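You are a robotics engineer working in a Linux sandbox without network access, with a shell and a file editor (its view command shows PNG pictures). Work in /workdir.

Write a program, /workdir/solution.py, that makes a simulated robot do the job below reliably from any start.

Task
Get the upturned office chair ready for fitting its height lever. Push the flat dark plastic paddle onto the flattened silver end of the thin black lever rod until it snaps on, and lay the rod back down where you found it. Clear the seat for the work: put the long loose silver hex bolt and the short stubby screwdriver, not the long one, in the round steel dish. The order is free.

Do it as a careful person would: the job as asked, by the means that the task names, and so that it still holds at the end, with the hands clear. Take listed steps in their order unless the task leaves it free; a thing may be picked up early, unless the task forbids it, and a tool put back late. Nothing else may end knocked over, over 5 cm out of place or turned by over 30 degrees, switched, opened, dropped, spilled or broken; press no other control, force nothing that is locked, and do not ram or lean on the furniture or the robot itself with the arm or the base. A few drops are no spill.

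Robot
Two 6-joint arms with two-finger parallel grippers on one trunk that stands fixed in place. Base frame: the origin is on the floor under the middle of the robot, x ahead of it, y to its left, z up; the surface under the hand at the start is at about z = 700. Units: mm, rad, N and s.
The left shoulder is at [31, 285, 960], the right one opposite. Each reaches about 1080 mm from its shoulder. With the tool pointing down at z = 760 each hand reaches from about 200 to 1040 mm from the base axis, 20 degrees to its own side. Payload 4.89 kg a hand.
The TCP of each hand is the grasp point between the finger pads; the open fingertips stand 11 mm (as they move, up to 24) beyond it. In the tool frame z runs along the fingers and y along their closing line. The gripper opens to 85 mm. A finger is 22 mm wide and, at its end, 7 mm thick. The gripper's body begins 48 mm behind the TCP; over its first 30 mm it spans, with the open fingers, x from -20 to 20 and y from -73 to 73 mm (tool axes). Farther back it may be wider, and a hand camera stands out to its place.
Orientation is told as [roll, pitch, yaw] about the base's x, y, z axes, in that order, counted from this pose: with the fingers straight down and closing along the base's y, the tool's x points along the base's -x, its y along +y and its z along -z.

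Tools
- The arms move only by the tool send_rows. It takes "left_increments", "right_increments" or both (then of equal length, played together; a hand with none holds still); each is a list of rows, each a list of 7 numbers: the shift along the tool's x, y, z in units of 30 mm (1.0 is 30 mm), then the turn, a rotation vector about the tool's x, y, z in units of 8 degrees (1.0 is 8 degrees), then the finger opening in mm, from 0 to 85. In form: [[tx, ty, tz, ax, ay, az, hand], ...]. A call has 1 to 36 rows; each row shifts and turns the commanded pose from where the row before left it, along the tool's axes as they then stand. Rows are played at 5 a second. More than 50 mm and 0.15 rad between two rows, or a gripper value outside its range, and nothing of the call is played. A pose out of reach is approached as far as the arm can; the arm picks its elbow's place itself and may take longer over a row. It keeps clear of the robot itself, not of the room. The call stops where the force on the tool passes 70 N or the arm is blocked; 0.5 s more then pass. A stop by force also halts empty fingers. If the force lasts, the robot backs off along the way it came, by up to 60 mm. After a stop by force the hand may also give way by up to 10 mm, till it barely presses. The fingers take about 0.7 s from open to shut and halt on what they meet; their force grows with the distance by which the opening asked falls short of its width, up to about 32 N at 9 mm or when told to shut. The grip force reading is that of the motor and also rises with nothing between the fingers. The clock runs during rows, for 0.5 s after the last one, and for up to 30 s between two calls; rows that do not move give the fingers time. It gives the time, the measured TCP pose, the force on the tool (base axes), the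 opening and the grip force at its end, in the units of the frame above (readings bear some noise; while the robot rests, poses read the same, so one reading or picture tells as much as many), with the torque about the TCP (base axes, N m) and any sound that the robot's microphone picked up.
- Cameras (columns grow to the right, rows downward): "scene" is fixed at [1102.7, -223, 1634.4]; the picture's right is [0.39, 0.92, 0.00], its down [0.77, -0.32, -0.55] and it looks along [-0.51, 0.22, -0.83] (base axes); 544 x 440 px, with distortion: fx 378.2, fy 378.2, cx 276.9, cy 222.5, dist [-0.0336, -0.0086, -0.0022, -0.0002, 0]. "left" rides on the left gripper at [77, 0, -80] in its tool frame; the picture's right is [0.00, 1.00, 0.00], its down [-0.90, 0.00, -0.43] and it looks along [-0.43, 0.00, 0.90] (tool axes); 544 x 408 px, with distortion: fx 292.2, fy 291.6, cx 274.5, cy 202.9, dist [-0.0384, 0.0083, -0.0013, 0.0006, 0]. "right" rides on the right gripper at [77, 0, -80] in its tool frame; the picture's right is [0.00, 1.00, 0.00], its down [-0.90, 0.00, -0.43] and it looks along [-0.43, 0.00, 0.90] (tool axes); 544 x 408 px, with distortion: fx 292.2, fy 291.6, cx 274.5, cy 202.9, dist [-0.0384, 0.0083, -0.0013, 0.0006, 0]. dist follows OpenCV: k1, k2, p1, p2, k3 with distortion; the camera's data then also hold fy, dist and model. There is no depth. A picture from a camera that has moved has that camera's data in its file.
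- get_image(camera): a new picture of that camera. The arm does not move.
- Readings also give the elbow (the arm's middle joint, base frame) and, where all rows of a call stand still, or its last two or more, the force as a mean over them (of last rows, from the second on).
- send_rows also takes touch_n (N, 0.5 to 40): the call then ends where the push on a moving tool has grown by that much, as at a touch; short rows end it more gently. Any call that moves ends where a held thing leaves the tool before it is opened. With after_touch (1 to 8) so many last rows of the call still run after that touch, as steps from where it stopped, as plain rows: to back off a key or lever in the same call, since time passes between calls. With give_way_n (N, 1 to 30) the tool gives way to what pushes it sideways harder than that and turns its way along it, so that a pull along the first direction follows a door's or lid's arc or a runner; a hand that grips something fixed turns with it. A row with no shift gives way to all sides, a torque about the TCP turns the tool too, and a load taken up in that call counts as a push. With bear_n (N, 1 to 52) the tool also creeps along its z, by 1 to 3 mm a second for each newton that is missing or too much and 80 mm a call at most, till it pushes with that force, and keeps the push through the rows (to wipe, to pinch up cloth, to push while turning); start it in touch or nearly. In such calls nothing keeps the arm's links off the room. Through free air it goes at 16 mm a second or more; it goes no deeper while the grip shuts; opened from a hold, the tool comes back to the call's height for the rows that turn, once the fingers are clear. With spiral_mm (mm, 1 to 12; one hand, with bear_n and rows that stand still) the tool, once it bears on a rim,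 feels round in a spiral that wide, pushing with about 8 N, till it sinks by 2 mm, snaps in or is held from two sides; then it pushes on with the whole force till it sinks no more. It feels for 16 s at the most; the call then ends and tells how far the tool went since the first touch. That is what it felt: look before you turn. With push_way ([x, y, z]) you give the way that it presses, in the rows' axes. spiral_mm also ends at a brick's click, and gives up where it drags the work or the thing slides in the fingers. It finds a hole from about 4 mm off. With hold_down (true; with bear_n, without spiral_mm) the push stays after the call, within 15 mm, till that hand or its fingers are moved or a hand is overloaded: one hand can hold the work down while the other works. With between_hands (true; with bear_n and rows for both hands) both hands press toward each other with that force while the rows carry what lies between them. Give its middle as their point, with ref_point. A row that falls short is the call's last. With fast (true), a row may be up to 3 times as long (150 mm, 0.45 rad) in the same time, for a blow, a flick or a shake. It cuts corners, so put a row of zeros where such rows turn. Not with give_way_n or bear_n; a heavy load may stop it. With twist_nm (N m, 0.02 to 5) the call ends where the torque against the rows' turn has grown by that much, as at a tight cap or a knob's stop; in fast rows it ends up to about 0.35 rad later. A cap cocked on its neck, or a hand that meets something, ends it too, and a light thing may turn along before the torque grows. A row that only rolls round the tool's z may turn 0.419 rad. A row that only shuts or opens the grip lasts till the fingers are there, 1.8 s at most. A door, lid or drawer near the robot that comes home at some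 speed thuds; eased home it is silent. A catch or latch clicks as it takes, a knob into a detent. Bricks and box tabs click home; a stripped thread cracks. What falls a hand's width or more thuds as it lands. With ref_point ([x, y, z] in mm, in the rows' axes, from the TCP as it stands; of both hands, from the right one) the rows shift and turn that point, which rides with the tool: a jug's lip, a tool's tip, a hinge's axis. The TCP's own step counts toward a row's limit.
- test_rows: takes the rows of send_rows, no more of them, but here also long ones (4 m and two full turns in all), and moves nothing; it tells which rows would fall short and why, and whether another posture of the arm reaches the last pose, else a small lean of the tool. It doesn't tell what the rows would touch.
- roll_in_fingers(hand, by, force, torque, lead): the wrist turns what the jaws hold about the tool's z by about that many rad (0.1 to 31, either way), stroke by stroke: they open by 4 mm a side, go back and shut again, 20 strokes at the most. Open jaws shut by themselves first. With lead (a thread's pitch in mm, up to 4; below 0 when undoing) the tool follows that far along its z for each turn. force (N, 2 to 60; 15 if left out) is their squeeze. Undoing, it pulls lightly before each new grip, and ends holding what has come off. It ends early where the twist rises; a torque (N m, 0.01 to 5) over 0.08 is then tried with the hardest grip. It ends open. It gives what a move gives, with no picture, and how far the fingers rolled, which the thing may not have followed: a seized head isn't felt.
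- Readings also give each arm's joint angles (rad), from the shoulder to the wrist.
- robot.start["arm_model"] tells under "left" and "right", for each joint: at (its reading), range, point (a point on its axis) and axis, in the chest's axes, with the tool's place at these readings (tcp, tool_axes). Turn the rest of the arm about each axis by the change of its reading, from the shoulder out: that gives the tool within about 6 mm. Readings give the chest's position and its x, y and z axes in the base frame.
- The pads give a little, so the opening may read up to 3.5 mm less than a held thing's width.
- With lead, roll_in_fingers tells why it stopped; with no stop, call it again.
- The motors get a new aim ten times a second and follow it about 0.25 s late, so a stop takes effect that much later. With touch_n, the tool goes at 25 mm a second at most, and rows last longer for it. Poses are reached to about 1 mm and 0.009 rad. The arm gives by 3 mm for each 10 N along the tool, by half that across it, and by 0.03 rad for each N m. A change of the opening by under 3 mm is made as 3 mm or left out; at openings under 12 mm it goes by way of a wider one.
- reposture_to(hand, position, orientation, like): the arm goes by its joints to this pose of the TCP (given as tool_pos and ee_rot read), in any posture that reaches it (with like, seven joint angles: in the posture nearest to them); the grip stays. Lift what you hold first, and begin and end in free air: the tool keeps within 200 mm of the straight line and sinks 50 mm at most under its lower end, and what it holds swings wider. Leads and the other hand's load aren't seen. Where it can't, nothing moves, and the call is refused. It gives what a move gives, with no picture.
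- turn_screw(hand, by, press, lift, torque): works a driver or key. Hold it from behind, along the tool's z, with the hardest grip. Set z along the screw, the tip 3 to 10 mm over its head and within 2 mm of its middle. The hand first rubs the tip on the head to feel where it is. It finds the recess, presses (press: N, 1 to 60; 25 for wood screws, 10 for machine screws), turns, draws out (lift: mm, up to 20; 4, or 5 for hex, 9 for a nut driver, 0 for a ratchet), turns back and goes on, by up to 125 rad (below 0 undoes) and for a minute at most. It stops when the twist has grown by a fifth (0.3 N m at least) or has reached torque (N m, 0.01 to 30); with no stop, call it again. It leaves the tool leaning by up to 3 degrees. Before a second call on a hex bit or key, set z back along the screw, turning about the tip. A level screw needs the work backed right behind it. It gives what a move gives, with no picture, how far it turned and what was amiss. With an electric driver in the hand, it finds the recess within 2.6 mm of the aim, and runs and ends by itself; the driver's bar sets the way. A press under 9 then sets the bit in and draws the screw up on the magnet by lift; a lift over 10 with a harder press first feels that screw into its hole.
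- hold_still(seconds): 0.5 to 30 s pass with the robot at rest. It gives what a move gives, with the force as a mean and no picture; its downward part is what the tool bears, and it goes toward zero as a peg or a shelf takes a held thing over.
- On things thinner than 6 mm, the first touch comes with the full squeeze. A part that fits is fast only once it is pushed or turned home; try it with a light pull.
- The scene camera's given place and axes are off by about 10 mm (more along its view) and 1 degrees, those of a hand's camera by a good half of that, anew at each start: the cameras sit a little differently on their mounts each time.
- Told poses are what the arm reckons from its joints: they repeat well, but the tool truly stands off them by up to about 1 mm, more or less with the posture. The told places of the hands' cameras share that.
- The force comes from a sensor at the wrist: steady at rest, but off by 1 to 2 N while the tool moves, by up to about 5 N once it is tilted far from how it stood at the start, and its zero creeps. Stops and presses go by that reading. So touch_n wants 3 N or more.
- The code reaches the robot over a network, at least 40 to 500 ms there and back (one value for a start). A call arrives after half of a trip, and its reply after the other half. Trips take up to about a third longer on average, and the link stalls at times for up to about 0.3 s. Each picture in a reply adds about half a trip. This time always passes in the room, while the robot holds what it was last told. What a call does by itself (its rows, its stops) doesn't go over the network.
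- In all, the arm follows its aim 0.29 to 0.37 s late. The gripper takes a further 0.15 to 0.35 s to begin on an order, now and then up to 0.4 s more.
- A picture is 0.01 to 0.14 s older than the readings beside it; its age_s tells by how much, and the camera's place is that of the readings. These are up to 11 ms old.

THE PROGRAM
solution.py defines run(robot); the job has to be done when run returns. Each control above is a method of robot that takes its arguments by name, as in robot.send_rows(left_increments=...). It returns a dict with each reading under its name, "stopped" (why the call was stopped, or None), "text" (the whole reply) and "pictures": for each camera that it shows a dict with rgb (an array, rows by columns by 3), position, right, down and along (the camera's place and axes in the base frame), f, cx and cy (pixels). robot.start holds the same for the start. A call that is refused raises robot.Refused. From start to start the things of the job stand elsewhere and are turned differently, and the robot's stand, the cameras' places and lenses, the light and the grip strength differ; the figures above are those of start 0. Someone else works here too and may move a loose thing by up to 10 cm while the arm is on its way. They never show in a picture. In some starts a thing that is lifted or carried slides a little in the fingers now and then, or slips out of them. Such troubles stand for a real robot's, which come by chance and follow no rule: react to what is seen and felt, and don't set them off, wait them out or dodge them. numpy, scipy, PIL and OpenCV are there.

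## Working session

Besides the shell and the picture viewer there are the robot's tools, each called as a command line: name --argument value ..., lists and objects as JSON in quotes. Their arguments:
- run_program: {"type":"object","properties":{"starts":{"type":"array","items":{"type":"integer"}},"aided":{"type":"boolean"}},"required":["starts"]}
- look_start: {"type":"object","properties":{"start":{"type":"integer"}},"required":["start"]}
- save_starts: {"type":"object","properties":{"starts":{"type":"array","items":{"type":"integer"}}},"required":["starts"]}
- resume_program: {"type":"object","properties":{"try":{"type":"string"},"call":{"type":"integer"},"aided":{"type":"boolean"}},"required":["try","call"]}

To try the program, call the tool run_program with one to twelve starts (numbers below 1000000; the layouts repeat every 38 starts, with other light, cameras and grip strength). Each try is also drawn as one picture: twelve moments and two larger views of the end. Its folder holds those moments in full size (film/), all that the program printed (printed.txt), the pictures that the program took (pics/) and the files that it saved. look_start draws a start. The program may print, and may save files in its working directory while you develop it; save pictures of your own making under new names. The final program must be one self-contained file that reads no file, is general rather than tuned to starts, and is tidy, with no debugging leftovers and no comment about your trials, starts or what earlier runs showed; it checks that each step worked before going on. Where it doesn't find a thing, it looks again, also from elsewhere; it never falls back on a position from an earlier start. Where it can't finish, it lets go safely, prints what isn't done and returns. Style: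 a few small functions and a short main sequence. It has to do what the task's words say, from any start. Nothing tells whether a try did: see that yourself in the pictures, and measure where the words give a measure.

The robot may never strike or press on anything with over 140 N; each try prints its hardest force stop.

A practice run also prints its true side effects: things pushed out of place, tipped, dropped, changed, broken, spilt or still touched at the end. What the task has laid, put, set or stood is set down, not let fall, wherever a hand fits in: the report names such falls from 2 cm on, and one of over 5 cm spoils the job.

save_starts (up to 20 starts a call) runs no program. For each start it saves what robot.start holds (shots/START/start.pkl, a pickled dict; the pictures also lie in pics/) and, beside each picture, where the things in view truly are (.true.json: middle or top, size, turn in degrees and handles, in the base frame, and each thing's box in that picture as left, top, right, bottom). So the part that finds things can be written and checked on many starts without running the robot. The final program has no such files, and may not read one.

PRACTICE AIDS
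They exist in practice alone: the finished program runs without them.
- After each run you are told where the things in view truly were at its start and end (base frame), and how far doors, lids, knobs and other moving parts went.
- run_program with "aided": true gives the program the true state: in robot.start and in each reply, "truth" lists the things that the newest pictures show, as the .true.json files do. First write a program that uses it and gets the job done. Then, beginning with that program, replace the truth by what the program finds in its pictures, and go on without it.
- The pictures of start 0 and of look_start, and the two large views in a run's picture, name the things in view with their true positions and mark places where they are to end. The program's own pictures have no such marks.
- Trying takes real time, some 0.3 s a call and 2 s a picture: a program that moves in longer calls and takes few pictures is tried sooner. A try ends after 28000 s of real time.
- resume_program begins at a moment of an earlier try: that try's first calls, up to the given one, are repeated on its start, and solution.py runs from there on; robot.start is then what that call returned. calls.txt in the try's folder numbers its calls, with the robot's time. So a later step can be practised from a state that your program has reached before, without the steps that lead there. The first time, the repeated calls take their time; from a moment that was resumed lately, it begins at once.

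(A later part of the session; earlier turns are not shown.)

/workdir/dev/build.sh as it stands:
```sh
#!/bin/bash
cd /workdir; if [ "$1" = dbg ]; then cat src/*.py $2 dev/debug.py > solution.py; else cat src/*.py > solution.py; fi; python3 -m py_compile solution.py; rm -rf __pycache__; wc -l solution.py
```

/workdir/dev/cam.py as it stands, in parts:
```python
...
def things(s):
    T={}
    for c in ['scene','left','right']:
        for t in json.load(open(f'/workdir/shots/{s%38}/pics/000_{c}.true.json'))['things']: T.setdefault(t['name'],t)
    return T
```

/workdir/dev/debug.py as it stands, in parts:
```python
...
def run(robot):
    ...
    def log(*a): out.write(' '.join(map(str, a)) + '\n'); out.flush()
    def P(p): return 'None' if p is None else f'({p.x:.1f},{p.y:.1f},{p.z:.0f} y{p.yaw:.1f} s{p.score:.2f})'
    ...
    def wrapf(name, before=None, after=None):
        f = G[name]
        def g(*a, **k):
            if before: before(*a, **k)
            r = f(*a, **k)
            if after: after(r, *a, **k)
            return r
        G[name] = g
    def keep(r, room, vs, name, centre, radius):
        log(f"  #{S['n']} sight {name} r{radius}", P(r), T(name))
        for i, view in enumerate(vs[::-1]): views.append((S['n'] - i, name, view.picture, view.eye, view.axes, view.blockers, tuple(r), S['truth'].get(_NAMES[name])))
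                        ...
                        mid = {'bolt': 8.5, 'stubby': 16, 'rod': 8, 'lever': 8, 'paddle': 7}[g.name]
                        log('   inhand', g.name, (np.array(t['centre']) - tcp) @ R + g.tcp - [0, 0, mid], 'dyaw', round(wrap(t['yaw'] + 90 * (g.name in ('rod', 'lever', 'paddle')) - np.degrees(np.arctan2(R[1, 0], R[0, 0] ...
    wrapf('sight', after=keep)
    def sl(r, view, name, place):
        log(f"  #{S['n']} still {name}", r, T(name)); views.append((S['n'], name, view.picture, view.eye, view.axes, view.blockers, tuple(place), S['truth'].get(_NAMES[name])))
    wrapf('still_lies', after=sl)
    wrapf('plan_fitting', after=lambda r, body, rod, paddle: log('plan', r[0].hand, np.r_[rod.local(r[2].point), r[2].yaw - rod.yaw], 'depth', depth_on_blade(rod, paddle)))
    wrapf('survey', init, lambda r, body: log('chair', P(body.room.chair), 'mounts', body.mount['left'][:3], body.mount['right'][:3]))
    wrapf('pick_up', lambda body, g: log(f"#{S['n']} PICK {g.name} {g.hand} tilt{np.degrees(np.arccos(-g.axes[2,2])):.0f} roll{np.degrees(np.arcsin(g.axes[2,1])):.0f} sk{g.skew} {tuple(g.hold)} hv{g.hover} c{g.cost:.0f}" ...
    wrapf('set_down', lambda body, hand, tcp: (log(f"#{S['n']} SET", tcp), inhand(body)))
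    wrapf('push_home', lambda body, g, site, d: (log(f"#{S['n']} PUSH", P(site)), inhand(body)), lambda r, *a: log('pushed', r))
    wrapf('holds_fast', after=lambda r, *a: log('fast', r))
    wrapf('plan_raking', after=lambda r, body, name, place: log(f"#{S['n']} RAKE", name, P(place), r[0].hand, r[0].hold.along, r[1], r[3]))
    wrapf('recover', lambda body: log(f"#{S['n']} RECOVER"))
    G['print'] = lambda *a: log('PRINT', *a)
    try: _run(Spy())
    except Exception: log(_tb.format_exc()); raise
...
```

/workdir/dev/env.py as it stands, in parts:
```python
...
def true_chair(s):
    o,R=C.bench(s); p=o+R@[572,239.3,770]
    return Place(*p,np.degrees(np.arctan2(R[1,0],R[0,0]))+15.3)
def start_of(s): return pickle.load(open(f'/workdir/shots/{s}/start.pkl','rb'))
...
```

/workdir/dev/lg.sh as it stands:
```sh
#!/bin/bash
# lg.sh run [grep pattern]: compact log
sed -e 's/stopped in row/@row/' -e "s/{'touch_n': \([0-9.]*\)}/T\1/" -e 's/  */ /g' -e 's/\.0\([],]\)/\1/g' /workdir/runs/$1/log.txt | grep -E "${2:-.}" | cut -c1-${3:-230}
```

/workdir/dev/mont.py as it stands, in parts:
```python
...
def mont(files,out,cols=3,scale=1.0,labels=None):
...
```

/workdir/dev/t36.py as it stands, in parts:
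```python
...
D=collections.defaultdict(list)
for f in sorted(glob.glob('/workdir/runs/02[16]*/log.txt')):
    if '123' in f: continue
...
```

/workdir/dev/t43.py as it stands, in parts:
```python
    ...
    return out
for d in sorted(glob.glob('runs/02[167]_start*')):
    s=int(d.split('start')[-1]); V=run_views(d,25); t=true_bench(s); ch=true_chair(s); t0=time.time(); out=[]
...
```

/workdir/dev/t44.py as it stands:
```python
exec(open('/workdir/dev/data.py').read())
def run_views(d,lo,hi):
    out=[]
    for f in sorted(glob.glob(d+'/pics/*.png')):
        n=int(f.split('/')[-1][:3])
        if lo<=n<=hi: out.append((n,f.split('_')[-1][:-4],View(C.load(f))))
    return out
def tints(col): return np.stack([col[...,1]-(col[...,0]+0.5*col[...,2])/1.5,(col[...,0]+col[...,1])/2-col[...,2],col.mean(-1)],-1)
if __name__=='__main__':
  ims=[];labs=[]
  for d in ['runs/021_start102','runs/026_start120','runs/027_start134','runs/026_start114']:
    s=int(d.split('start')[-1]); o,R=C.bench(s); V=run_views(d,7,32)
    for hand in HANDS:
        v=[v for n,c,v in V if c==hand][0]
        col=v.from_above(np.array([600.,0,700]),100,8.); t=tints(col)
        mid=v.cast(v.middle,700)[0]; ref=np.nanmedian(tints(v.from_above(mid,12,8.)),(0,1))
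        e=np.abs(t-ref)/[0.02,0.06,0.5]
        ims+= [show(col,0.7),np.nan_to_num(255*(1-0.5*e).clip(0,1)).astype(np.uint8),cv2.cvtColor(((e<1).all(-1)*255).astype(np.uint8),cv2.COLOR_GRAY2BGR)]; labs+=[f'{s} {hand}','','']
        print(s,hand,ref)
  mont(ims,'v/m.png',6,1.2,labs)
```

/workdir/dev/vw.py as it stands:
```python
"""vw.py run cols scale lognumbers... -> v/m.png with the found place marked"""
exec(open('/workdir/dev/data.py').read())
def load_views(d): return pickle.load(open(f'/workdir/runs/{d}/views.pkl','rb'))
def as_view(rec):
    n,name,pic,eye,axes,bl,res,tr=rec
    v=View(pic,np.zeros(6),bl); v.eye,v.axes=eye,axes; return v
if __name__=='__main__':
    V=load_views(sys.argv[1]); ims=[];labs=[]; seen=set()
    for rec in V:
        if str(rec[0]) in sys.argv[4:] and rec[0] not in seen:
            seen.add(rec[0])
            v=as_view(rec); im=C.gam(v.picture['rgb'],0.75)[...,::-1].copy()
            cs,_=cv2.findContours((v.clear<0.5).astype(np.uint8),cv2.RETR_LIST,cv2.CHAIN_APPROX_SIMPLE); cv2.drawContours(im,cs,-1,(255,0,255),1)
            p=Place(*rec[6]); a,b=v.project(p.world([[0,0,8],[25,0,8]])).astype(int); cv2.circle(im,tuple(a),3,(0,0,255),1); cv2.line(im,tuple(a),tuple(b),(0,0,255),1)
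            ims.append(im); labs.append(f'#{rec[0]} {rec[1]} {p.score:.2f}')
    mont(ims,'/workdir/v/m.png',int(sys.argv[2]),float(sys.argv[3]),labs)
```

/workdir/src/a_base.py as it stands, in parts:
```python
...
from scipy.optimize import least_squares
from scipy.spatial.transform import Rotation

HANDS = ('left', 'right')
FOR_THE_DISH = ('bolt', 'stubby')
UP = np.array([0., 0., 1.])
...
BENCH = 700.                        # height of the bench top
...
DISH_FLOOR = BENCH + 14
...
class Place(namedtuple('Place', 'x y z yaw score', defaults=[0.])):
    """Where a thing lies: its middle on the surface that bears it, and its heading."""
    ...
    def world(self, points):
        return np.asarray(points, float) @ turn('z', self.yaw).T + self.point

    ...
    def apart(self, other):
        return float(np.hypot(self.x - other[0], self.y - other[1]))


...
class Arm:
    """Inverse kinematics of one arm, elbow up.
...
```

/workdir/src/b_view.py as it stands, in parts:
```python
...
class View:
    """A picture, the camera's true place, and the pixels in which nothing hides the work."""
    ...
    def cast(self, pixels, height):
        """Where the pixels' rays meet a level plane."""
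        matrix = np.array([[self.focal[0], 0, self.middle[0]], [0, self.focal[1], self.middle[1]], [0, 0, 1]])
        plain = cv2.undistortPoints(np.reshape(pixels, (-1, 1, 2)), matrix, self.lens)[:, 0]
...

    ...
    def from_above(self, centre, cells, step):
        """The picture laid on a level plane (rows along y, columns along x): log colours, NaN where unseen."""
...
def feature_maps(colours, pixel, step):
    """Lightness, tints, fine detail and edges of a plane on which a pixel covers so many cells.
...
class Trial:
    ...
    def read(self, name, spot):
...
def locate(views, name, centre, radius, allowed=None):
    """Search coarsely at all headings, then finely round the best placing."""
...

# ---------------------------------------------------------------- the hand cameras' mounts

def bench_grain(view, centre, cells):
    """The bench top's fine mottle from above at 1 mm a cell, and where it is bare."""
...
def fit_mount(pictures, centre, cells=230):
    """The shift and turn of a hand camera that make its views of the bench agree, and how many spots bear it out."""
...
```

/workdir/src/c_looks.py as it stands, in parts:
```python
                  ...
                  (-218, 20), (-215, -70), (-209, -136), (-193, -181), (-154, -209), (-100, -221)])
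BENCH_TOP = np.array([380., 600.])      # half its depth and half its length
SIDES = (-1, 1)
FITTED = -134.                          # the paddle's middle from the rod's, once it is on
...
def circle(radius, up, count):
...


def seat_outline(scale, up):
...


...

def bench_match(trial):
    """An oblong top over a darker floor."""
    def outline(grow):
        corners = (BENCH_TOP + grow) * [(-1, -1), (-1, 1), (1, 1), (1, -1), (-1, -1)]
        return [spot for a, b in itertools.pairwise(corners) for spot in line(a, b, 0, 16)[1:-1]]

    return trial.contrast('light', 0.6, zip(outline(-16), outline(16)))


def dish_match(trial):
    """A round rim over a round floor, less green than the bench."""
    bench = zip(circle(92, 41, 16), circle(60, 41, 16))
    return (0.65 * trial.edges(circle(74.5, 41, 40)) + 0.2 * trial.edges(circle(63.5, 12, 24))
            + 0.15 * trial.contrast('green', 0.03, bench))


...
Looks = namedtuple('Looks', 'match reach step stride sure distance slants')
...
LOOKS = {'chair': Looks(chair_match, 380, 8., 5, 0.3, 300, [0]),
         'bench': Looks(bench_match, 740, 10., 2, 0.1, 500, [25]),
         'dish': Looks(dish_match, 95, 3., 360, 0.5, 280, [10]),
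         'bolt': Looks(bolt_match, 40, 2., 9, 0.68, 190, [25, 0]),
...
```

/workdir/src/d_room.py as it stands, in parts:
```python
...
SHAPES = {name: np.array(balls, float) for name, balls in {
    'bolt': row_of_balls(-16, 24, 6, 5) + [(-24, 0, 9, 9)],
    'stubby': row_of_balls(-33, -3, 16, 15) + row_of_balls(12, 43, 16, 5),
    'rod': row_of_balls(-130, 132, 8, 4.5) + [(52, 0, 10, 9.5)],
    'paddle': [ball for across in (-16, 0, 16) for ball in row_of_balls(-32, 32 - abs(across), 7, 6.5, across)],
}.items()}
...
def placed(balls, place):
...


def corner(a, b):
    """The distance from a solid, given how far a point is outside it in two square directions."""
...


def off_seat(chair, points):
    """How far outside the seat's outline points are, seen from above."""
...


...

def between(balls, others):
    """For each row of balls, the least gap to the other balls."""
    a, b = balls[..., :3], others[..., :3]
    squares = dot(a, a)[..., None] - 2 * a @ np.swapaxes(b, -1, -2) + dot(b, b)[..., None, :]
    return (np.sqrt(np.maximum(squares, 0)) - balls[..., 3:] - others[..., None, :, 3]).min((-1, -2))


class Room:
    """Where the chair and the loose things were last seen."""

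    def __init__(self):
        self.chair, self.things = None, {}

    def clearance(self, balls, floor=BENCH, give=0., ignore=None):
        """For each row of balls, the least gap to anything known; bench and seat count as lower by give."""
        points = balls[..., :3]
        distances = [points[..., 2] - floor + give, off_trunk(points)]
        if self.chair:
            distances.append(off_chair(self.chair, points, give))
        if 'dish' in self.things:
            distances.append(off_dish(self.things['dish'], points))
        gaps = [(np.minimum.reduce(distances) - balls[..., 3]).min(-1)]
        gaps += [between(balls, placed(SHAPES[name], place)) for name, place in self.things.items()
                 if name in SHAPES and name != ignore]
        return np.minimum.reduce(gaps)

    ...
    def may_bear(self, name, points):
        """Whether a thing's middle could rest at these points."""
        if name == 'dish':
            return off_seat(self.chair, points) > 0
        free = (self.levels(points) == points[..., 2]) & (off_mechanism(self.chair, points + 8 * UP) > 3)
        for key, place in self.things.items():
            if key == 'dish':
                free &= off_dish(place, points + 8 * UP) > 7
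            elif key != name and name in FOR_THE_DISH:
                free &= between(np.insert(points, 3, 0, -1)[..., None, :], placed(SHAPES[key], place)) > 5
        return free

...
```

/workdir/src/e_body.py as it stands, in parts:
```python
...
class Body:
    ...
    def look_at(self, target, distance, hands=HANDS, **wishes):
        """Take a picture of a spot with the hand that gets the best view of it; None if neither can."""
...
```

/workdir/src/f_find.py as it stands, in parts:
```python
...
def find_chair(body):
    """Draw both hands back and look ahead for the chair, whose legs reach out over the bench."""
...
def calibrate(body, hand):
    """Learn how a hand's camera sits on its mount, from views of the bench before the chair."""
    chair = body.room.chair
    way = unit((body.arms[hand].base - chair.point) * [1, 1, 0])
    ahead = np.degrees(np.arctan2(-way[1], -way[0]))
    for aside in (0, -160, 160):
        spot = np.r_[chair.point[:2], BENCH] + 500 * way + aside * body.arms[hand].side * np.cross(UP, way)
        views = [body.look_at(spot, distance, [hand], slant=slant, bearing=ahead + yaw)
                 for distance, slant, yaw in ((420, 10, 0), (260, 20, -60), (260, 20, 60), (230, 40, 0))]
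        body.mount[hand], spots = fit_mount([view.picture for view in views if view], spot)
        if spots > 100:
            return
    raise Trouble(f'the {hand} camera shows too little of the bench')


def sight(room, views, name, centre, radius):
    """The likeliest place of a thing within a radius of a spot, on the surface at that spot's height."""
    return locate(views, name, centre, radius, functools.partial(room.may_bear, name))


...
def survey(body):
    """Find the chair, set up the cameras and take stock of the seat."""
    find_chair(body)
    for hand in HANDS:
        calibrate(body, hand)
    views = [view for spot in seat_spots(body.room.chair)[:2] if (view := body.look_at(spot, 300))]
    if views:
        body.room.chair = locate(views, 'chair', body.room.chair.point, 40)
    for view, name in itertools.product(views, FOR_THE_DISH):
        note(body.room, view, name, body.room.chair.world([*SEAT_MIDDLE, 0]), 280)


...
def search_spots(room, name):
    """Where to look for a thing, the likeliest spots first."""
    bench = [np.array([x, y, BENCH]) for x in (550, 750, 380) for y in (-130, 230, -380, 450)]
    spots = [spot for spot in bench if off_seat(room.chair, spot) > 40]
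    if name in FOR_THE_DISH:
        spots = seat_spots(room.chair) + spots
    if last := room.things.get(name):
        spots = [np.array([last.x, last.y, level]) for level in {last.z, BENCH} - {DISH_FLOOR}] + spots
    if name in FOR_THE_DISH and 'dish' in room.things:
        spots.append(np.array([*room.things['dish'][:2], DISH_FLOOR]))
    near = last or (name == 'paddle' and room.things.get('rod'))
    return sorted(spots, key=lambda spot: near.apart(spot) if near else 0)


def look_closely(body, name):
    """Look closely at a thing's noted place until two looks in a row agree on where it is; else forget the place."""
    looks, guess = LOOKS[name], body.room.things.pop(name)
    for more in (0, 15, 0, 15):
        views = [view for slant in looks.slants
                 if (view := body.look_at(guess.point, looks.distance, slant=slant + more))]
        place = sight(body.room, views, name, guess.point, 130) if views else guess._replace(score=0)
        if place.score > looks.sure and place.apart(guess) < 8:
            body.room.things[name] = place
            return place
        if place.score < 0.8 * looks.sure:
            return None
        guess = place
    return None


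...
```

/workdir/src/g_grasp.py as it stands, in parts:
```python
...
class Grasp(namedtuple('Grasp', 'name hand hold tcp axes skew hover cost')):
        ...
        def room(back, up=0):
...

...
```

View /workdir/v/m.png

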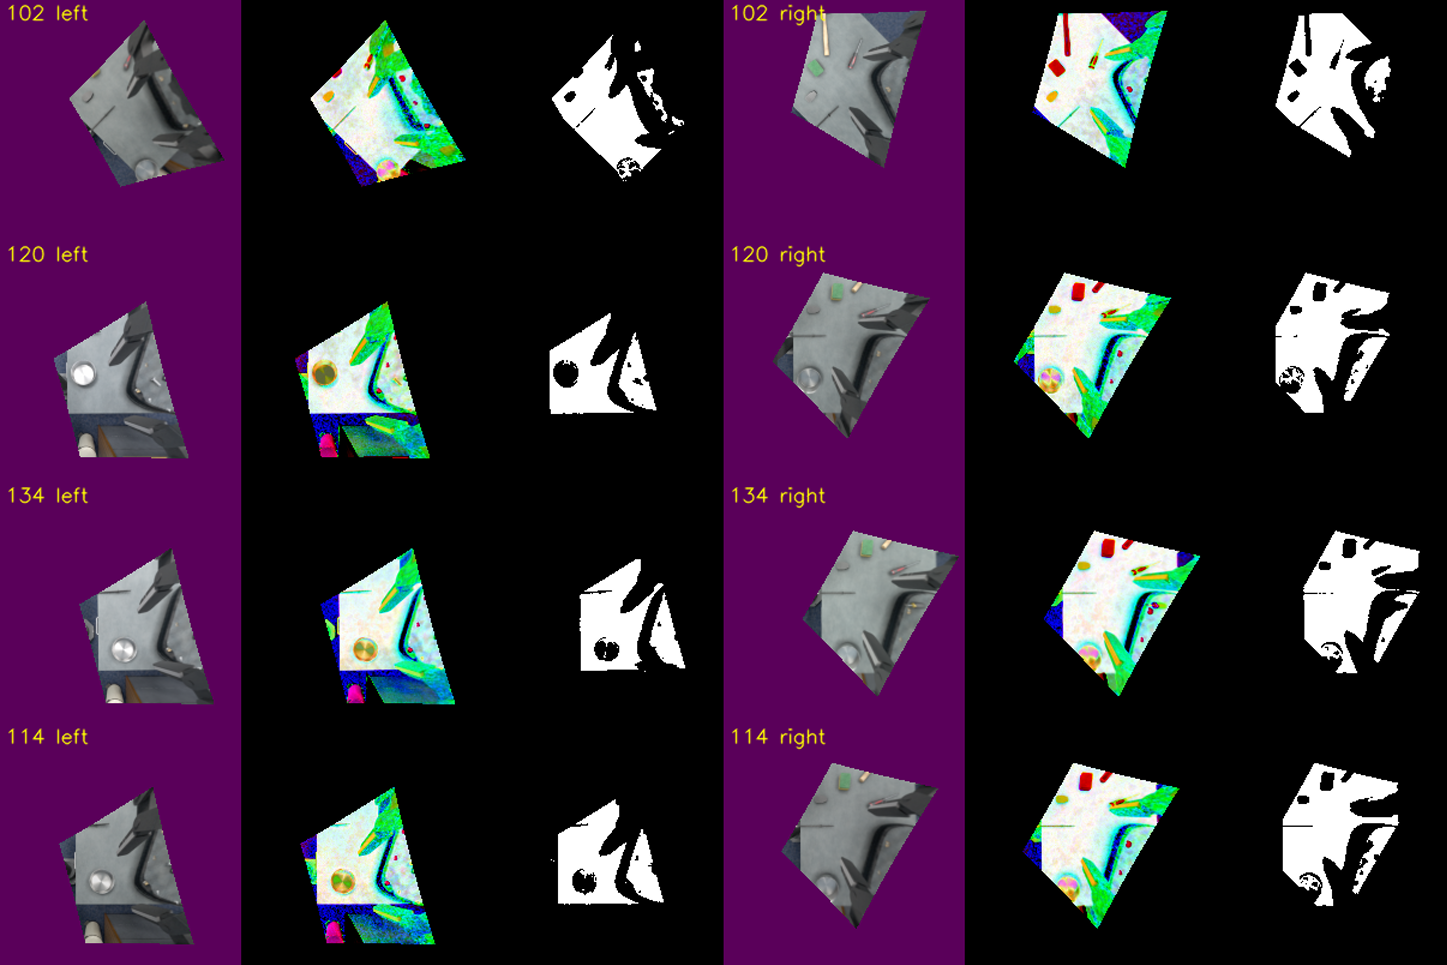

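```bash
cd /workdir; python3 - <<'E'
def edit(p,*pairs):
    s=open(p).read()
    for a,b in pairs:
        assert s.count(a)==1,(p,a,s.count(a)); s=s.replace(a,b)
    open(p,'w').write(s)
s=open('src/c_looks.py').read()
i=s.index('def bench_match'); j=s.index('def dish_match')
s=s[:i]+s[j:]
s=s.replace("BENCH_TOP = np.array([380., 600.])      # half its depth and half its length\n","").replace("         'bench': Looks(bench_match, 740, 10., 2, 0.1, 500, [25]),\n","")
open('src/c_looks.py','w').write(s)
edit('src/a_base.py',("from scipy.spatial.transform","from scipy.spatial import ConvexHull\nfrom scipy.spatial.transform"))
edit('src/b_view.py',('''# ---------------------------------------------------------------- the hand cameras' mounts

''','''# ---------------------------------------------------------------- the bench, and the hand cameras' mounts

def bench_points(view, centre, cells=100, step=8.):
    """Points all over the stretch of bench that a view shows round a spot, told by its colour."""
    maps, middle = feature_maps(view.from_above(centre, cells, step), 1., step), (slice(cells - 15, cells + 16),) * 2
    alike = np.all([np.abs(maps[name] - np.nanmedian(maps[name][middle])) < spread
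                    for name, spread in (('green', 0.02), ('yellow', 0.06), ('light', 0.5))], 0)
    stretches = ndimage.label(ndimage.binary_opening(alike, np.ones((3, 3))))[0]
    rows, columns = np.nonzero(np.isin(stretches, stretches[middle]) & (stretches > 0))
    return centre + step * np.c_[columns - cells, rows - cells, 0 * rows]


'''))
edit('src/d_room.py',('''def between(balls, others):''','''def beyond(outline, points):
    """How far outside a convex outline points are, seen from above."""
    return (points[..., :2] @ outline.equations[:, :2].T + outline.equations[:, 2]).max(-1)


def off_furniture(span, points):
    """The distance from the unseen space round the span of the work, where tall things may stand."""
    return corner(130 - beyond(span, points), points[..., 2] - BENCH - 280)


def between(balls, others):'''),
('''    """Where the chair and the loose things were last seen."""

    def __init__(self):
        self.chair, self.things = None, {}
''','''    """Where the bench, the chair and the loose things were last seen."""

    def __init__(self):
        self.chair, self.things = None, {}
        self.bench = self.span = None       # outlines round the bench and the seat, and round these and the robot

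    def mark_out(self, bench, shoulders):
        """Draw the outlines, given points on the bench."""
        points = np.r_[bench[off_seat(self.chair, bench) > 100], self.chair.world(seat_outline(1.05, 0))]
        self.bench, self.span = ConvexHull(points[:, :2]), ConvexHull(np.r_[points, shoulders][:, :2])
'''),
('''        if 'dish' in self.things:
            distances.append(off_dish''','''        if self.span:
            distances.append(off_furniture(self.span, points))
        if 'dish' in self.things:
            distances.append(off_dish'''),
('''        for key, place in self.things.items():
            if key == 'dish':''','''        if name in FOR_THE_DISH:
            free &= (beyond(self.bench, points) < 0) | (points[..., 2] > BENCH)
        for key, place in self.things.items():
            if key == 'dish':'''),
("between(np.insert(points, 3, 0, -1)[..., None, :], placed(SHAPES[key], place)) > 5","between(np.insert(points + 8 * UP, 3, 0, -1)[..., None, :], placed(SHAPES[key], place)) > 4"))
edit('src/f_find.py',('''from views of the bench before the chair."""''','''from views of the bench; give points on the bench."""'''),
('''        body.mount[hand], spots = fit_mount([view.picture for view in views if view], spot)
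        if spots > 100:
            return
''','''        pictures = [view.picture for view in views if view]
        body.mount[hand], spots = fit_mount(pictures, spot)
        if spots > 100:
            return np.concatenate([bench_points(View(picture, body.mount[hand]), spot) for picture in pictures])
'''),
('''def sight(room, views, name, centre, radius):
    """The likeliest place of a thing within a radius of a spot, on the surface at that spot's height."""
    return locate(views, name, centre, radius, functools.partial(room.may_bear, name))
''','''def sight(room, views, name, centre, radius, doubt=0.):
    """The likeliest place of a thing within a radius of a spot, on the surface at that spot's height.

    Places other than the spot itself lose the share doubt of their score.
    """
    def weight(points):
        return room.may_bear(name, points) * (1 - doubt * (np.linalg.norm(points - centre, axis=-1) > 12))

    return locate(views, name, centre, radius, weight)
'''),
('''    """Find the chair, set up the cameras and take stock of the seat."""
    find_chair(body)
    for hand in HANDS:
        calibrate(body, hand)
''','''    """Find the chair, set up the cameras, mark out the bench and take stock of the seat."""
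    find_chair(body)
    bench = np.concatenate([calibrate(body, hand) for hand in HANDS])
    body.room.mark_out(bench, [arm.base for arm in body.arms.values()])
'''),
('''    spots = [spot for spot in bench if off_seat(room.chair, spot) > 40]''','''    spots = [spot for spot in bench if off_seat(room.chair, spot) > 40 and beyond(room.bench, spot) < 30]'''),
("name, guess.point, 130) if views","name, guess.point, 130, 0.12) if views"))
edit('dev/debug.py',("def keep(r, room, vs, name, centre, radius):","def keep(r, room, vs, name, centre, radius, *a):"),
("    wrapf('pick_up',","    wrapf('survey', after=lambda r, body: _pickle.dump((body.room.bench.points[body.room.bench.vertices], body.room.span.points[body.room.span.vertices]), open('hull.pkl', 'wb')))\n    wrapf('pick_up',"))
E
cat > dev/t45.py <<'E'
__name__='x'; exec(open('/workdir/dev/t44.py').read())
ims=[];labs=[]
for d in sorted(glob.glob('runs/02[167]_start*')):
    s=int(d.split('start')[-1]); o,R=C.bench(s); V=run_views(d,7,60); room=Room(); room.chair=true_chair(s)
    first=min(int(l.split('#')[1].split()[0]) for l in open(d+'/log.txt') if 'sight' in l)
    V=[x for x in V if x[0]<first]
    pts=[]
    st=start_of(s%38); arms={h:Arm(h,st) for h in HANDS}
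    # the calibration's views aim at one spot: the last run of four per hand before the seat views
    k=[c for n,c,v in V]; i=k.index('right'); L=V[i-4:i]; Rr=V[i:-1]; Rr=Rr[:len(Rr)//4*4][-4:]
    for grp in (L,Rr):
        spot=grp[0][2].cast(grp[0][2].middle+[0,-37],700)[0]
        pts+=[bench_points(v,spot) for n,c,v in grp]
    room.mark_out(np.concatenate(pts),[a.base for a in arms.values()])
    im=np.zeros((240,260,3),np.uint8); px=lambda P:np.round((((np.c_[P[:,:2],0*P[:,0]]-o)@R)[:,:2]+[650,800])/[6.5,6.5]).astype(np.int32)
    q=px(np.concatenate(pts)); ok=(q>=0).all(1)&(q<[260,240]).all(1); im[q[ok,1],q[ok,0]]=110
    cv2.polylines(im,[px(np.array([(-85,-677,0),(678,-677,0),(678,523,0),(-85,523,0)])@R.T+o)],True,(255,0,0))
    for h,c in ((room.span,(0,255,255)),(room.bench,(0,255,0))): cv2.polylines(im,[px(h.points[h.vertices])],True,c)
    key=np.array([(244,-636,0),(240,750,0),(600,750,0),(55,-276,0)])@R.T+o
    for p in px(key): cv2.circle(im,tuple(map(int,p)),3,(0,0,255),-1)
    ims.append(im); labs.append(f"{s} "+' '.join(f'{b:.0f}' for b in beyond(room.span,key)))
mont(ims,'v/m.png',9,0.68,labs)
E
python3 dev/t45.py
```

```text
Traceback (most recent call last):
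  File "/workdir/dev/t45.py", line 12, in <module>
    spot=grp[0][2].cast(grp[0][2].middle+[0,-37],700)[0]
         ~~~^^^
IndexError: list index out of range
```

View /workdir/v/m.png

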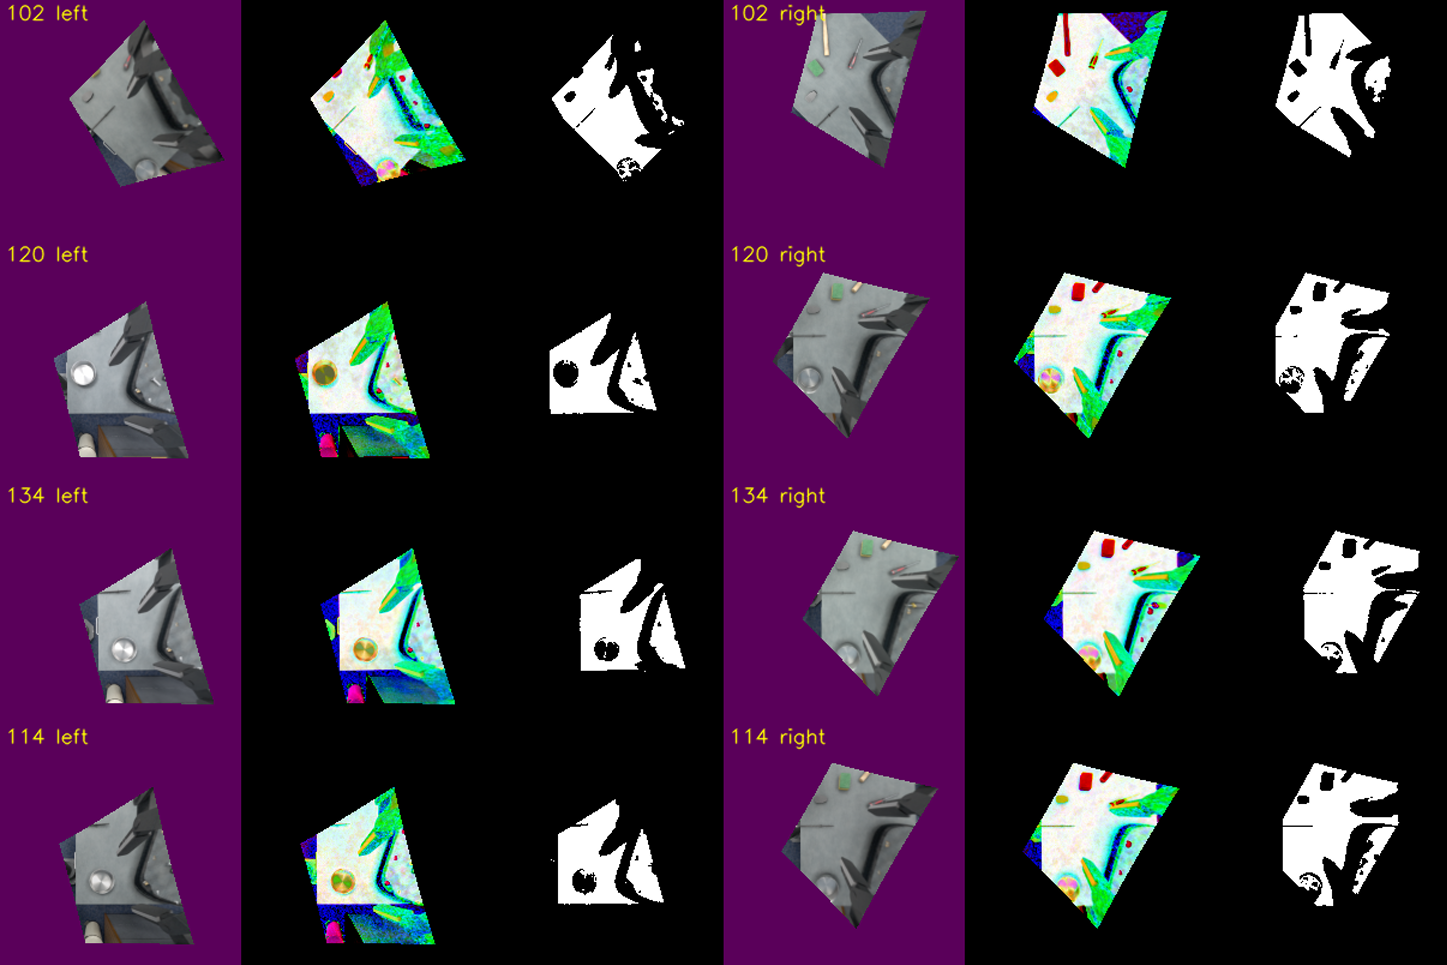

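```bash
cd /workdir; python3 - <<'E'
s=open('dev/t45.py').read()
s=s.replace("V=[x for x in V if x[0]<first]","V=[x for x in V if x[0]<=first]")
s=s.replace("i=k.index('right'); L=V[i-4:i]; Rr=V[i:-1]; Rr=Rr[:len(Rr)//4*4][-4:]","i=k.index('right',4); L=V[i-4:i]; Rr=V[i:-2]; Rr=Rr[:len(Rr)//4*4][-4:]; print(s,''.join(c[0] for c in k),end='; ')")
open('dev/t45.py','w').write(s)
E
rm v/m.png; python3 dev/t45.py; ls -la v/m.png
```

```text
100 llllrrr; Traceback (most recent call last):
  File "/workdir/dev/t45.py", line 12, in <module>
    spot=grp[0][2].cast(grp[0][2].middle+[0,-37],700)[0]
         ~~~^^^
IndexError: list index out of range
ls: cannot access 'v/m.png': No such file or directory
```

```bash
cd /workdir; head -3 runs/021_start100/log.txt | cut -c1-100;  ls runs/021_start100/pics/*.png | head -20 | xargs -n1 basename | tr '\n' ' '; python3 - <<'E'
s=open('dev/t45.py').read()
s=s.replace("if 'sight' in l)","if 'sight bolt' in l)")
open('dev/t45.py','w').write(s)
E
python3 dev/t45.py; ls -la v/m.png
```

```text
  #27 sight bolt r280 (896.6,228.6,770 y-24.2 s0.96) 
  #27 sight stubby r280 (981.4,-15.9,770 y-171.5 s0.87) 
chair (1108.7,113.8,770 y15.2 s0.27) mounts [-1.  -6.4 12.7] [ 2.  -0.3 -2.1]
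000_left.png 000_right.png 000_scene.png 004_left.png 005_right.png 009_left.png 011_left.png 014_left.png 016_left.png 020_right.png 023_right.png 025_right.png 028_right.png 033_left.png 035_left.png 038_left.png 040_left.png 043_left.png 045_left.png 048_left.png 100 llllrrr; Traceback (most recent call last):
  File "/workdir/dev/t45.py", line 12, in <module>
    spot=grp[0][2].cast(grp[0][2].middle+[0,-37],700)[0]
         ~~~^^^
IndexError: list index out of range
ls: cannot access 'v/m.png': No such file or directory
```

```bash
cd /workdir; python3 - <<'E'
s=open('dev/t45.py').read()
s=s.replace("V=[x for x in V if x[0]<=first]","pass")
s=s.replace("Rr=V[i:-2]; Rr=Rr[:len(Rr)//4*4][-4:]; print(s,''.join(c[0] for c in k),end='; ')","Rr=V[i:i+4]")
open('dev/t45.py','w').write(s)
E
python3 dev/t45.py; ls -la v/m.png
```

```text
-rw-r--r-- 1 agent agent 595934 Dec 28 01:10 v/m.png
```

View /workdir/v/m.png

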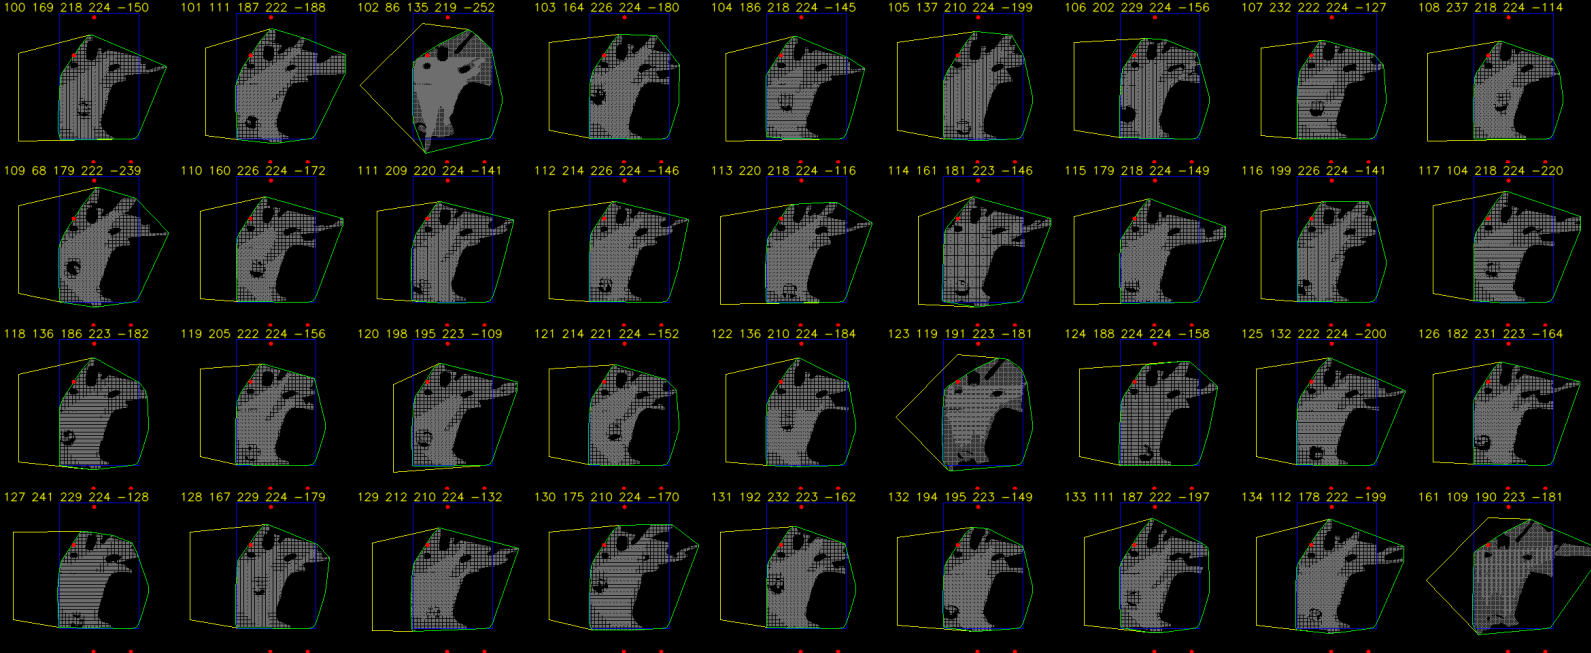

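```bash
cd /workdir; cat > dev/edit.py <<'E'
def edit(p,*pairs):
    s=open(p).read()
    for a,b in pairs:
        assert s.count(a)==1,(p,a,s.count(a)); s=s.replace(a,b)
    open(p,'w').write(s)
E
python3 - <<'E'
exec(open('dev/edit.py').read())
edit('src/b_view.py',("cells=100, step=8.","cells=50, step=8."))
edit('src/f_find.py',('''        views = [body.look_at(spot, distance, [hand], slant=slant, bearing=ahead + yaw)
                 for distance, slant, yaw in ((420, 10, 0), (260, 20, -60), (260, 20, 60), (230, 40, 0))]
        pictures = [view.picture for view in views if view]
        body.mount[hand], spots = fit_mount(pictures, spot)
        if spots > 100:
            return np.concatenate([bench_points(View(picture, body.mount[hand]), spot) for picture in pictures])
''','''        views = [view for distance, slant, yaw in ((420, 10, 0), (260, 20, -60), (260, 20, 60), (230, 40, 0))
                 if (view := body.look_at(spot, distance, [hand], slant=slant, bearing=ahead + yaw))]
        body.mount[hand], spots = fit_mount([view.picture for view in views], spot)
        if spots > 100:
            return np.concatenate([bench_points(view, spot) for view in views])
'''))
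E
cat > dev/t46.py <<'E'
__name__='x'; exec(open('/workdir/dev/vw.py').read())
# bolt checks in the dish: score at the place first confirmed there against the best rival
rows=[]
for d in sorted(glob.glob('runs/02[67]_start*')):
    s=int(d.split('start')[-1]); V=load_views(d[5:]); room=Room(); room.chair=true_chair(s); known=None; out=[]; i=0
    room.bench=ConvexHull([(0,-900),(2000,-900),(2000,900),(0,900)])
    while i<len(V):
        n,name,*_,res,tr=V[i]; grp=[r for r in V[i:i+2] if r[6]==res]; i+=len(grp); p=Place(*res)
        if name=='dish' and p.score>0.6: room.things['dish']=p
        if name=='stubby' and p.score>0.7 and p.z==DISH_FLOOR: room.things['stubby']=p
        if name=='bolt' and p.z==DISH_FLOOR and len(grp)==2:
            if 'stubby' not in room.things: known=p
            if known is None: continue
            vs=[as_view(r) for r in grp]
            a=sight(room,vs,'bolt',known.point,130,0.12)
            b=locate(vs,'bolt',known.point,130,lambda P:room.may_bear('bolt',P)*(np.linalg.norm(P-known.point,axis=-1)>20))
            out.append(f"{'*' if 'stubby' in room.things else ''}{a.score:.2f}@{a.apart(known):.0f}/{b.score:.2f}")
    print(s,*out)
E
python3 dev/t46.py
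```

```text
112 0.88@0/0.72 *0.85@3/0.75
113 0.87@0/0.75 *0.87@2/0.70
114 0.88@0/0.71 *0.87@1/0.70
115 0.90@0/0.72 *0.92@1/0.74
116 0.85@0/0.70 *0.88@2/0.74
117 0.89@0/0.73 *0.87@1/0.74
118 0.80@0/0.69 *0.90@1/0.74
119 0.84@0/0.73 *0.73@0/0.73 *0.69@60/0.79 *0.69@56/0.78 *0.65@55/0.74 *0.68@57/0.78
120 0.91@0/0.69 *0.87@0/0.71
121 0.81@6/0.71 *0.79@6/0.71
122 0.89@0/0.72 *0.85@0/0.69
123 0.91@0/0.73 *0.87@4/0.73
124 0.87@0/0.70 *0.87@1/0.72
125 0.87@0/0.73 *0.88@1/0.74
126 0.90@2/0.68 *0.86@2/0.75
127 0.82@0/0.70 *0.80@1/0.68
128 0.88@0/0.75 *0.90@0/0.74
129 0.85@0/0.68 *0.88@2/0.70
130 0.86@0/0.74 *0.88@0/0.72
131 0.85@3/0.66 *0.89@3/0.71
132 0.89@0/0.71 *0.85@1/0.72 *0.69@4/0.70 *0.87@2/0.69 *0.80@1/0.80
133 0.86@0/0.73 *0.87@2/0.71
134 0.87@0/0.76 *0.77@2/0.75 *0.76@2/0.76 *0.72@1/0.76 *0.58@23/0.66 *0.63@44/0.71 *0.77@1/0.76 *0.62@63/0.71 *0.77@2/0.68 *0.71@3/0.70 *0.80@2/0.73 *0.77@1/0.68 *0.79@3/0.75 *0.71@4/0.74
161 0.91@0/0.70 *0.87@12/0.77 *0.74@10/0.72 *0.89@11/0.75 *0.76@10/0.74
```

```bash
cd /workdir; grep -c . /dev/null; for d in runs/02[167]_start*; do t=$(grep PRINT $d/log.txt | grep -v Done | cut -c16-70 | sort | uniq -c | tr -s ' ' | tr '\n' ';'); [ -n "$t" ] && echo ${d:5} $t; done; for r in 027_start125 027_start132; do echo == $r; dev/lg.sh $r 'sight (bolt|stubby) r130|PRINT|PICK (b|s)|SET|gap [0-9.]+ [0-9][0-9]|TOUCH' 140 | head -44; done
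```

```text
0
021_start101 3 the paddle did not go on.;
021_start105 1 the paddle did not go on.;
021_start106 1 the bolt in the dish; 19 no hand can take the bolt to the dish.; 1 the bolt does not sit between the fingers.; 1 the paddle did not go on.;
021_start107 1 the bolt does not sit between the fingers.;
021_start108 1 the bolt in the dish; 20 no hand can take the bolt to the dish.;
026_start115 1 the bolt does not sit between the fingers.;
026_start117 1 the bolt has moved.;
026_start123 1 the paddle on the rod, and the rod in its place; 18 the paddle does not sit between the fingers.; 2 the paddle has moved.;
027_start125 3 the stubby does not sit between the fingers.;
027_start132 1 the bolt does not come to rest in the dish.;
027_start133 1 the paddle did not go on.;
027_start134 1 the left hand did not arrive: stopped in row 10 (left h;
027_start161 1 the bolt does not sit between the fingers.;
== 027_start125
 #40 sight bolt r130 (929.1,245.5,770 y-82.9 s0.89) 
#40 PICK bolt left tilt30 roll0 sk0 (1, 6.7, 10, 28, 0, 0.0) hv90 c20
 #46 t122 left 3r [928.3 248.6 797.8] F [ 2.3 -0.8 0.2] gap 9.6 29.2 
 #47 t124 left 4r [928.3 248.8 817.6] F [ 2.5 -0.7 -0.4] gap 9.6 28.2 
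 #48 t129 left 17r [645.5 359.1 783.9] F [ 2.5 -1. 0.2] gap 9.6 28.5 
#49 SET [645.9 359.1 742.2]
 #50 t131 left 6r T6.0 [645.9 359. 755.8] F [ 2.6 -0.7 0.1] gap 9.6 28.6 
 #51 t135 left 15r T4.0 [645.8 358.9 741.6] F [ 3. -0.4 1.5] gap 9.6 28.3 @row 13 (left hand): TOUCH
 #52 t136 left 1r [645.7 359. 742.4] F [ 2.7 -0.4 -0.1] gap 9.6 28.5 
 #59 sight bolt r130 (645.7,356.3,714 y-89.5 s0.87) 
 #63 sight stubby r130 (1012.3,163.1,770 y144.4 s0.95) 
#63 PICK stubby left tilt30 roll0 sk0 (27, 13, 5, 21, 0, 25.0) hv90 c40
 #69 t171 left 3r [989.9 179.7 797.9] F [ 0. -0.6 -0.2] gap 15.2 28.4 
PRINT Trouble: the stubby does not sit between the fingers.
 #77 sight stubby r130 (1013.1,163.9,770 y144.7 s0.95) 
#77 PICK stubby left tilt30 roll0 sk0 (27, 13, 5, 21, 0, 27.1030073828346) hv90 c42
 #83 t208 left 3r [991.1 180. 798.7] F [-0.9 -1.1 -0.2] gap 15.5 28.3 
PRINT Trouble: the stubby does not sit between the fingers.
 #91 sight stubby r130 (1013.5,164.7,770 y145.4 s0.95) 
#91 PICK stubby left tilt30 roll0 sk0 (27, 13, 5, 21, 0, 32.52423591644505) hv90 c48
 #96 t245 left 3r [990.3 179.8 799.9] F [-0.6 -1.2 -0.6] gap 15.2 29.0 
PRINT Trouble: the stubby does not sit between the fingers.
 #104 sight stubby r130 (1013,164.9,770 y146.1 s0.96) 
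#104 PICK stubby left tilt30 roll0 sk12 (27, 13, 5, 24.6, 0, 31.95037804988336) hv90 c54
 #109 t282 left 3r [990.1 179.7 799.2] F [-0.7 -1.3 0.5] gap 5.9 27.0 
 #110 t284 left 4r [990. 179.5 818.4] F [-0.6 -0.9 -1.7] gap 5.9 27.1 
 #111 t292 left 32r [615.1 404.6 792. ] F [ 2.3 -0.5 0.3] gap 5.9 26.7 
#112 SET [615.5 405.9 750.1]
 #113 t294 left 6r T6.0 [614.3 403.9 764.3] F [ 1.6 0.2 -0.2] gap 5.9 27.2 
 #114 t297 left 15r T4.0 [614.9 403.9 754.7] F [1.8 0.4 0.7] gap 5.9 26.9 @row 9 (left hand): TOUCH
 #115 t298 left 1r [614.9 403.9 755.7] F [1.3 0.4 0.1] gap 5.9 27.6 
 #120 sight stubby r130 (615.2,374.4,714 y89.6 s0.99) 
 #136 t351 left 3r [519.2 -24.7 728.8] F [1.7 1.7 1.3] gap 8.1 28.4 
 #137 t353 left 4r [519.7 -23.9 748.7] F [ 0.8 1.4 -0.9] gap 8.1 28.3 
 #138 t356 left 9r [686.5 -84.7 765.3] F [1.1 1.3 0.4] gap 8.1 29.0 
 #144 t371 right 3r [ 578. -200.1 723.1] F [-0.1 -0.7 0.4] gap 45.9 28.0 
 #145 t373 right 4r [ 578. -200.1 742.9] F [ 0.3 -0.3 -0.4] gap 45.9 29.2 
 #146 t376 right 9r [488.7 -84.5 760.5] F [-0.3 -1. -0.5] gap 45.9 28.4 
 #147 t378 right 3r T6.0 [506.2 -84.3 761. ] F [ 0. -0.8 -0.3] gap 45.9 28.7 
 #148 t384 right 33r T4.0 [556.4 -85.3 760. ] F [-1.3 -1.1 0. ] gap 45.9 29.2 @row 31 (right hand): TOUCH
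 #149 t386 right 1r [554.9 -84.8 760.2] F [ 1.9 -1.5 -1.7] gap 45.9 28.8 
 #150 t390 right 10r {'bear_n': 22, 'spiral_mm': 4} [566.4 -85.1 758.9] F [-1.7 0.1 -1. ] gap 45.9 28.3 the right tool went since the first 
 #151 t391 right 1r [566.1 -85.4 758.9] F [ 1.3 0.6 -1.2] gap 45.9 28.9 
 #152 t392 right 1r [565.8 -85. 758.7] F [ 3.1 -0.4 -0.9] gap 45.9 28.6 
== 027_start132
 #39 sight bolt r130 (1074.9,117.8,770 y44.1 s0.55) 
 #43 sight bolt r130 (1076.4,118.8,770 y44.5 s0.84) 
#43 PICK bolt left tilt55 roll0 sk-36 (-8, 7.3, 10, 38.8, 0, 8.0) hv90 c79
 #49 t115 left 3r [1058. 111.7 797.6] F [0.5 3.1 6.1] gap 9.5 29.6 
 #50 t117 left 4r [1058.3 111.9 813.9] F [-0.6 3.4 -0.6] gap 9.5 29.7 
 #51 t123 left 26r [594.9 268.7 797.5] F [-1. 1.7 -0.9] gap 9.5 29.7 
#52 SET [595.5 269.5 756.3]
 #53 t126 left 6r T6.0 [595.1 268.4 769.7] F [-1. 1.7 -1. ] gap 9.5 29.8 
 #54 t130 left 15r T4.0 [594.8 267.8 748. ] F [-1.7 1.8 1. ] gap 9.5 29.9 
 #55 t132 left 7r [594.5 268.1 797.5] F [-1.6 2.3 -1.2] gap 9.5 30.0 
 #56 t135 left 6r [515.5 234.4 867.9] F [-1.6 2.4 -1.2] gap 9.5 29.9 
 #58 t137 left 5r [537. 298.8 797.6] F [-1.9 1.3 -1.3] gap 9.5 30.1 
#59 SET [538.2 300. 756.3]
 #60 t140 left 6r T6.0 [537.6 298.5 769.1] F [-1.8 2.1 -0.7] gap 9.5 30.4 
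 #61 t144 left 15r T4.0 [536.4 298.1 747.7] F [-1.5 1.2 -0.2] gap 9.5 29.6 
 #62 t146 left 7r [538.6 299.8 797.7] F [-1.6 1.7 -1. ] gap 9.5 30.1 
 #63 t148 left 5r [515.9 236.6 868.4] F [-0.8 1.8 -1.6] gap 9.5 30.4 
 #65 t152 left 5r [540.2 299.1 798.4] F [-1.9 1.2 -1.2] gap 9.5 29.9 
#66 SET [539.8 299.5 756.3]
 #67 t154 left 6r T6.0 [540.3 299.2 770.6] F [-1.1 1.7 -1.2] gap 9.5 29.9 
 #68 t158 left 15r T4.0 [539.8 298.6 748.6] F [-0.8 2. -0.8] gap 9.5 30.5 
 #69 t160 left 7r [539.7 298.8 798.5] F [-1.5 1.6 -1.5] gap 9.5 30.0 
 #70 t162 left 5r [516.7 235.5 869.3] F [-1.4 2.2 -1.3] gap 9.5 29.8 
 #72 t165 left 5r [538.9 298. 798.6] F [-2. 1.6 -1.6] gap 9.5 29.8 
#73 SET [539.2 299.2 756.3]
 #74 t168 left 6r T6.0 [539.4 298.3 770.1] F [-0.9 1.8 -1.2] gap 9.5 29.9 
 #75 t172 left 15r T4.0 [539. 297.4 748.2] F [-1.1 1.3 0.4] gap 9.5 29.8 
 #76 t174 left 7r [538.9 297.5 797.8] F [-1.3 2.3 -1.8] gap 9.5 30.2 
 #77 t176 left 5r [516.2 234.5 868.2] F [-1.9 2.1 -1.4] gap 9.5 29.8 
PRINT Trouble: the bolt does not come to rest in the dish.
 #80 t181 left 28r [670.6 199. 854. ] F [-2. 2.5 -0.5] gap 0.0 24.3 @row 9 (left hand): the held thing left the tool
 #89 sight bolt r130 (703.7,226.5,700 y-167.7 s0.81) 
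 #93 sight bolt r130 (698.9,225,700 y-163.8 s0.69) 
#93 PICK bolt left tilt0 roll0 sk0 (1, 6.7, 10, 28, 0, 0.0) hv90 c0
 #99 t216 left 3r [698.2 224.1 726.5] F [ 0.1 -0.2 0.2] gap 9.5 29.7 
 #100 t217 left 4r [698. 223.9 746.2] F [ 0.1 -0.1 -0.6] gap 9.5 29.9 
 #101 t220 left 8r [586.9 281.8 782.4] F [ 0.5 -0.2 -0.6] gap 9.5 30.2 
#102 SET [587.5 282.6 740. ]
 #103 t223 left 6r T6.0 [587.7 282. 754.1] F [ 0. 0.2 -0.4] gap 9.5 29.9 
 #104 t226 left 15r T4.0 [587.7 282.1 740.3] F [ 0.1 -0.1 0.9] gap 9.5 30.2 @row 12 (left hand): TOUCH
 #105 t227 left 1r [587.8 282.1 741.4] F [ 0.3 0.7 -0.3] gap 9.5 29.5 
 #112 sight bolt r130 (591.6,285.5,714 y-149.0 s0.89) 
 #116 sight stubby r130 (1033.3,-2.1,770 y-78.0 s0.90) 
#116 PICK stubby left tilt41 roll10 sk24 (-20, 15, 32, 59.2, 0, 0.0) hv90 c77
```

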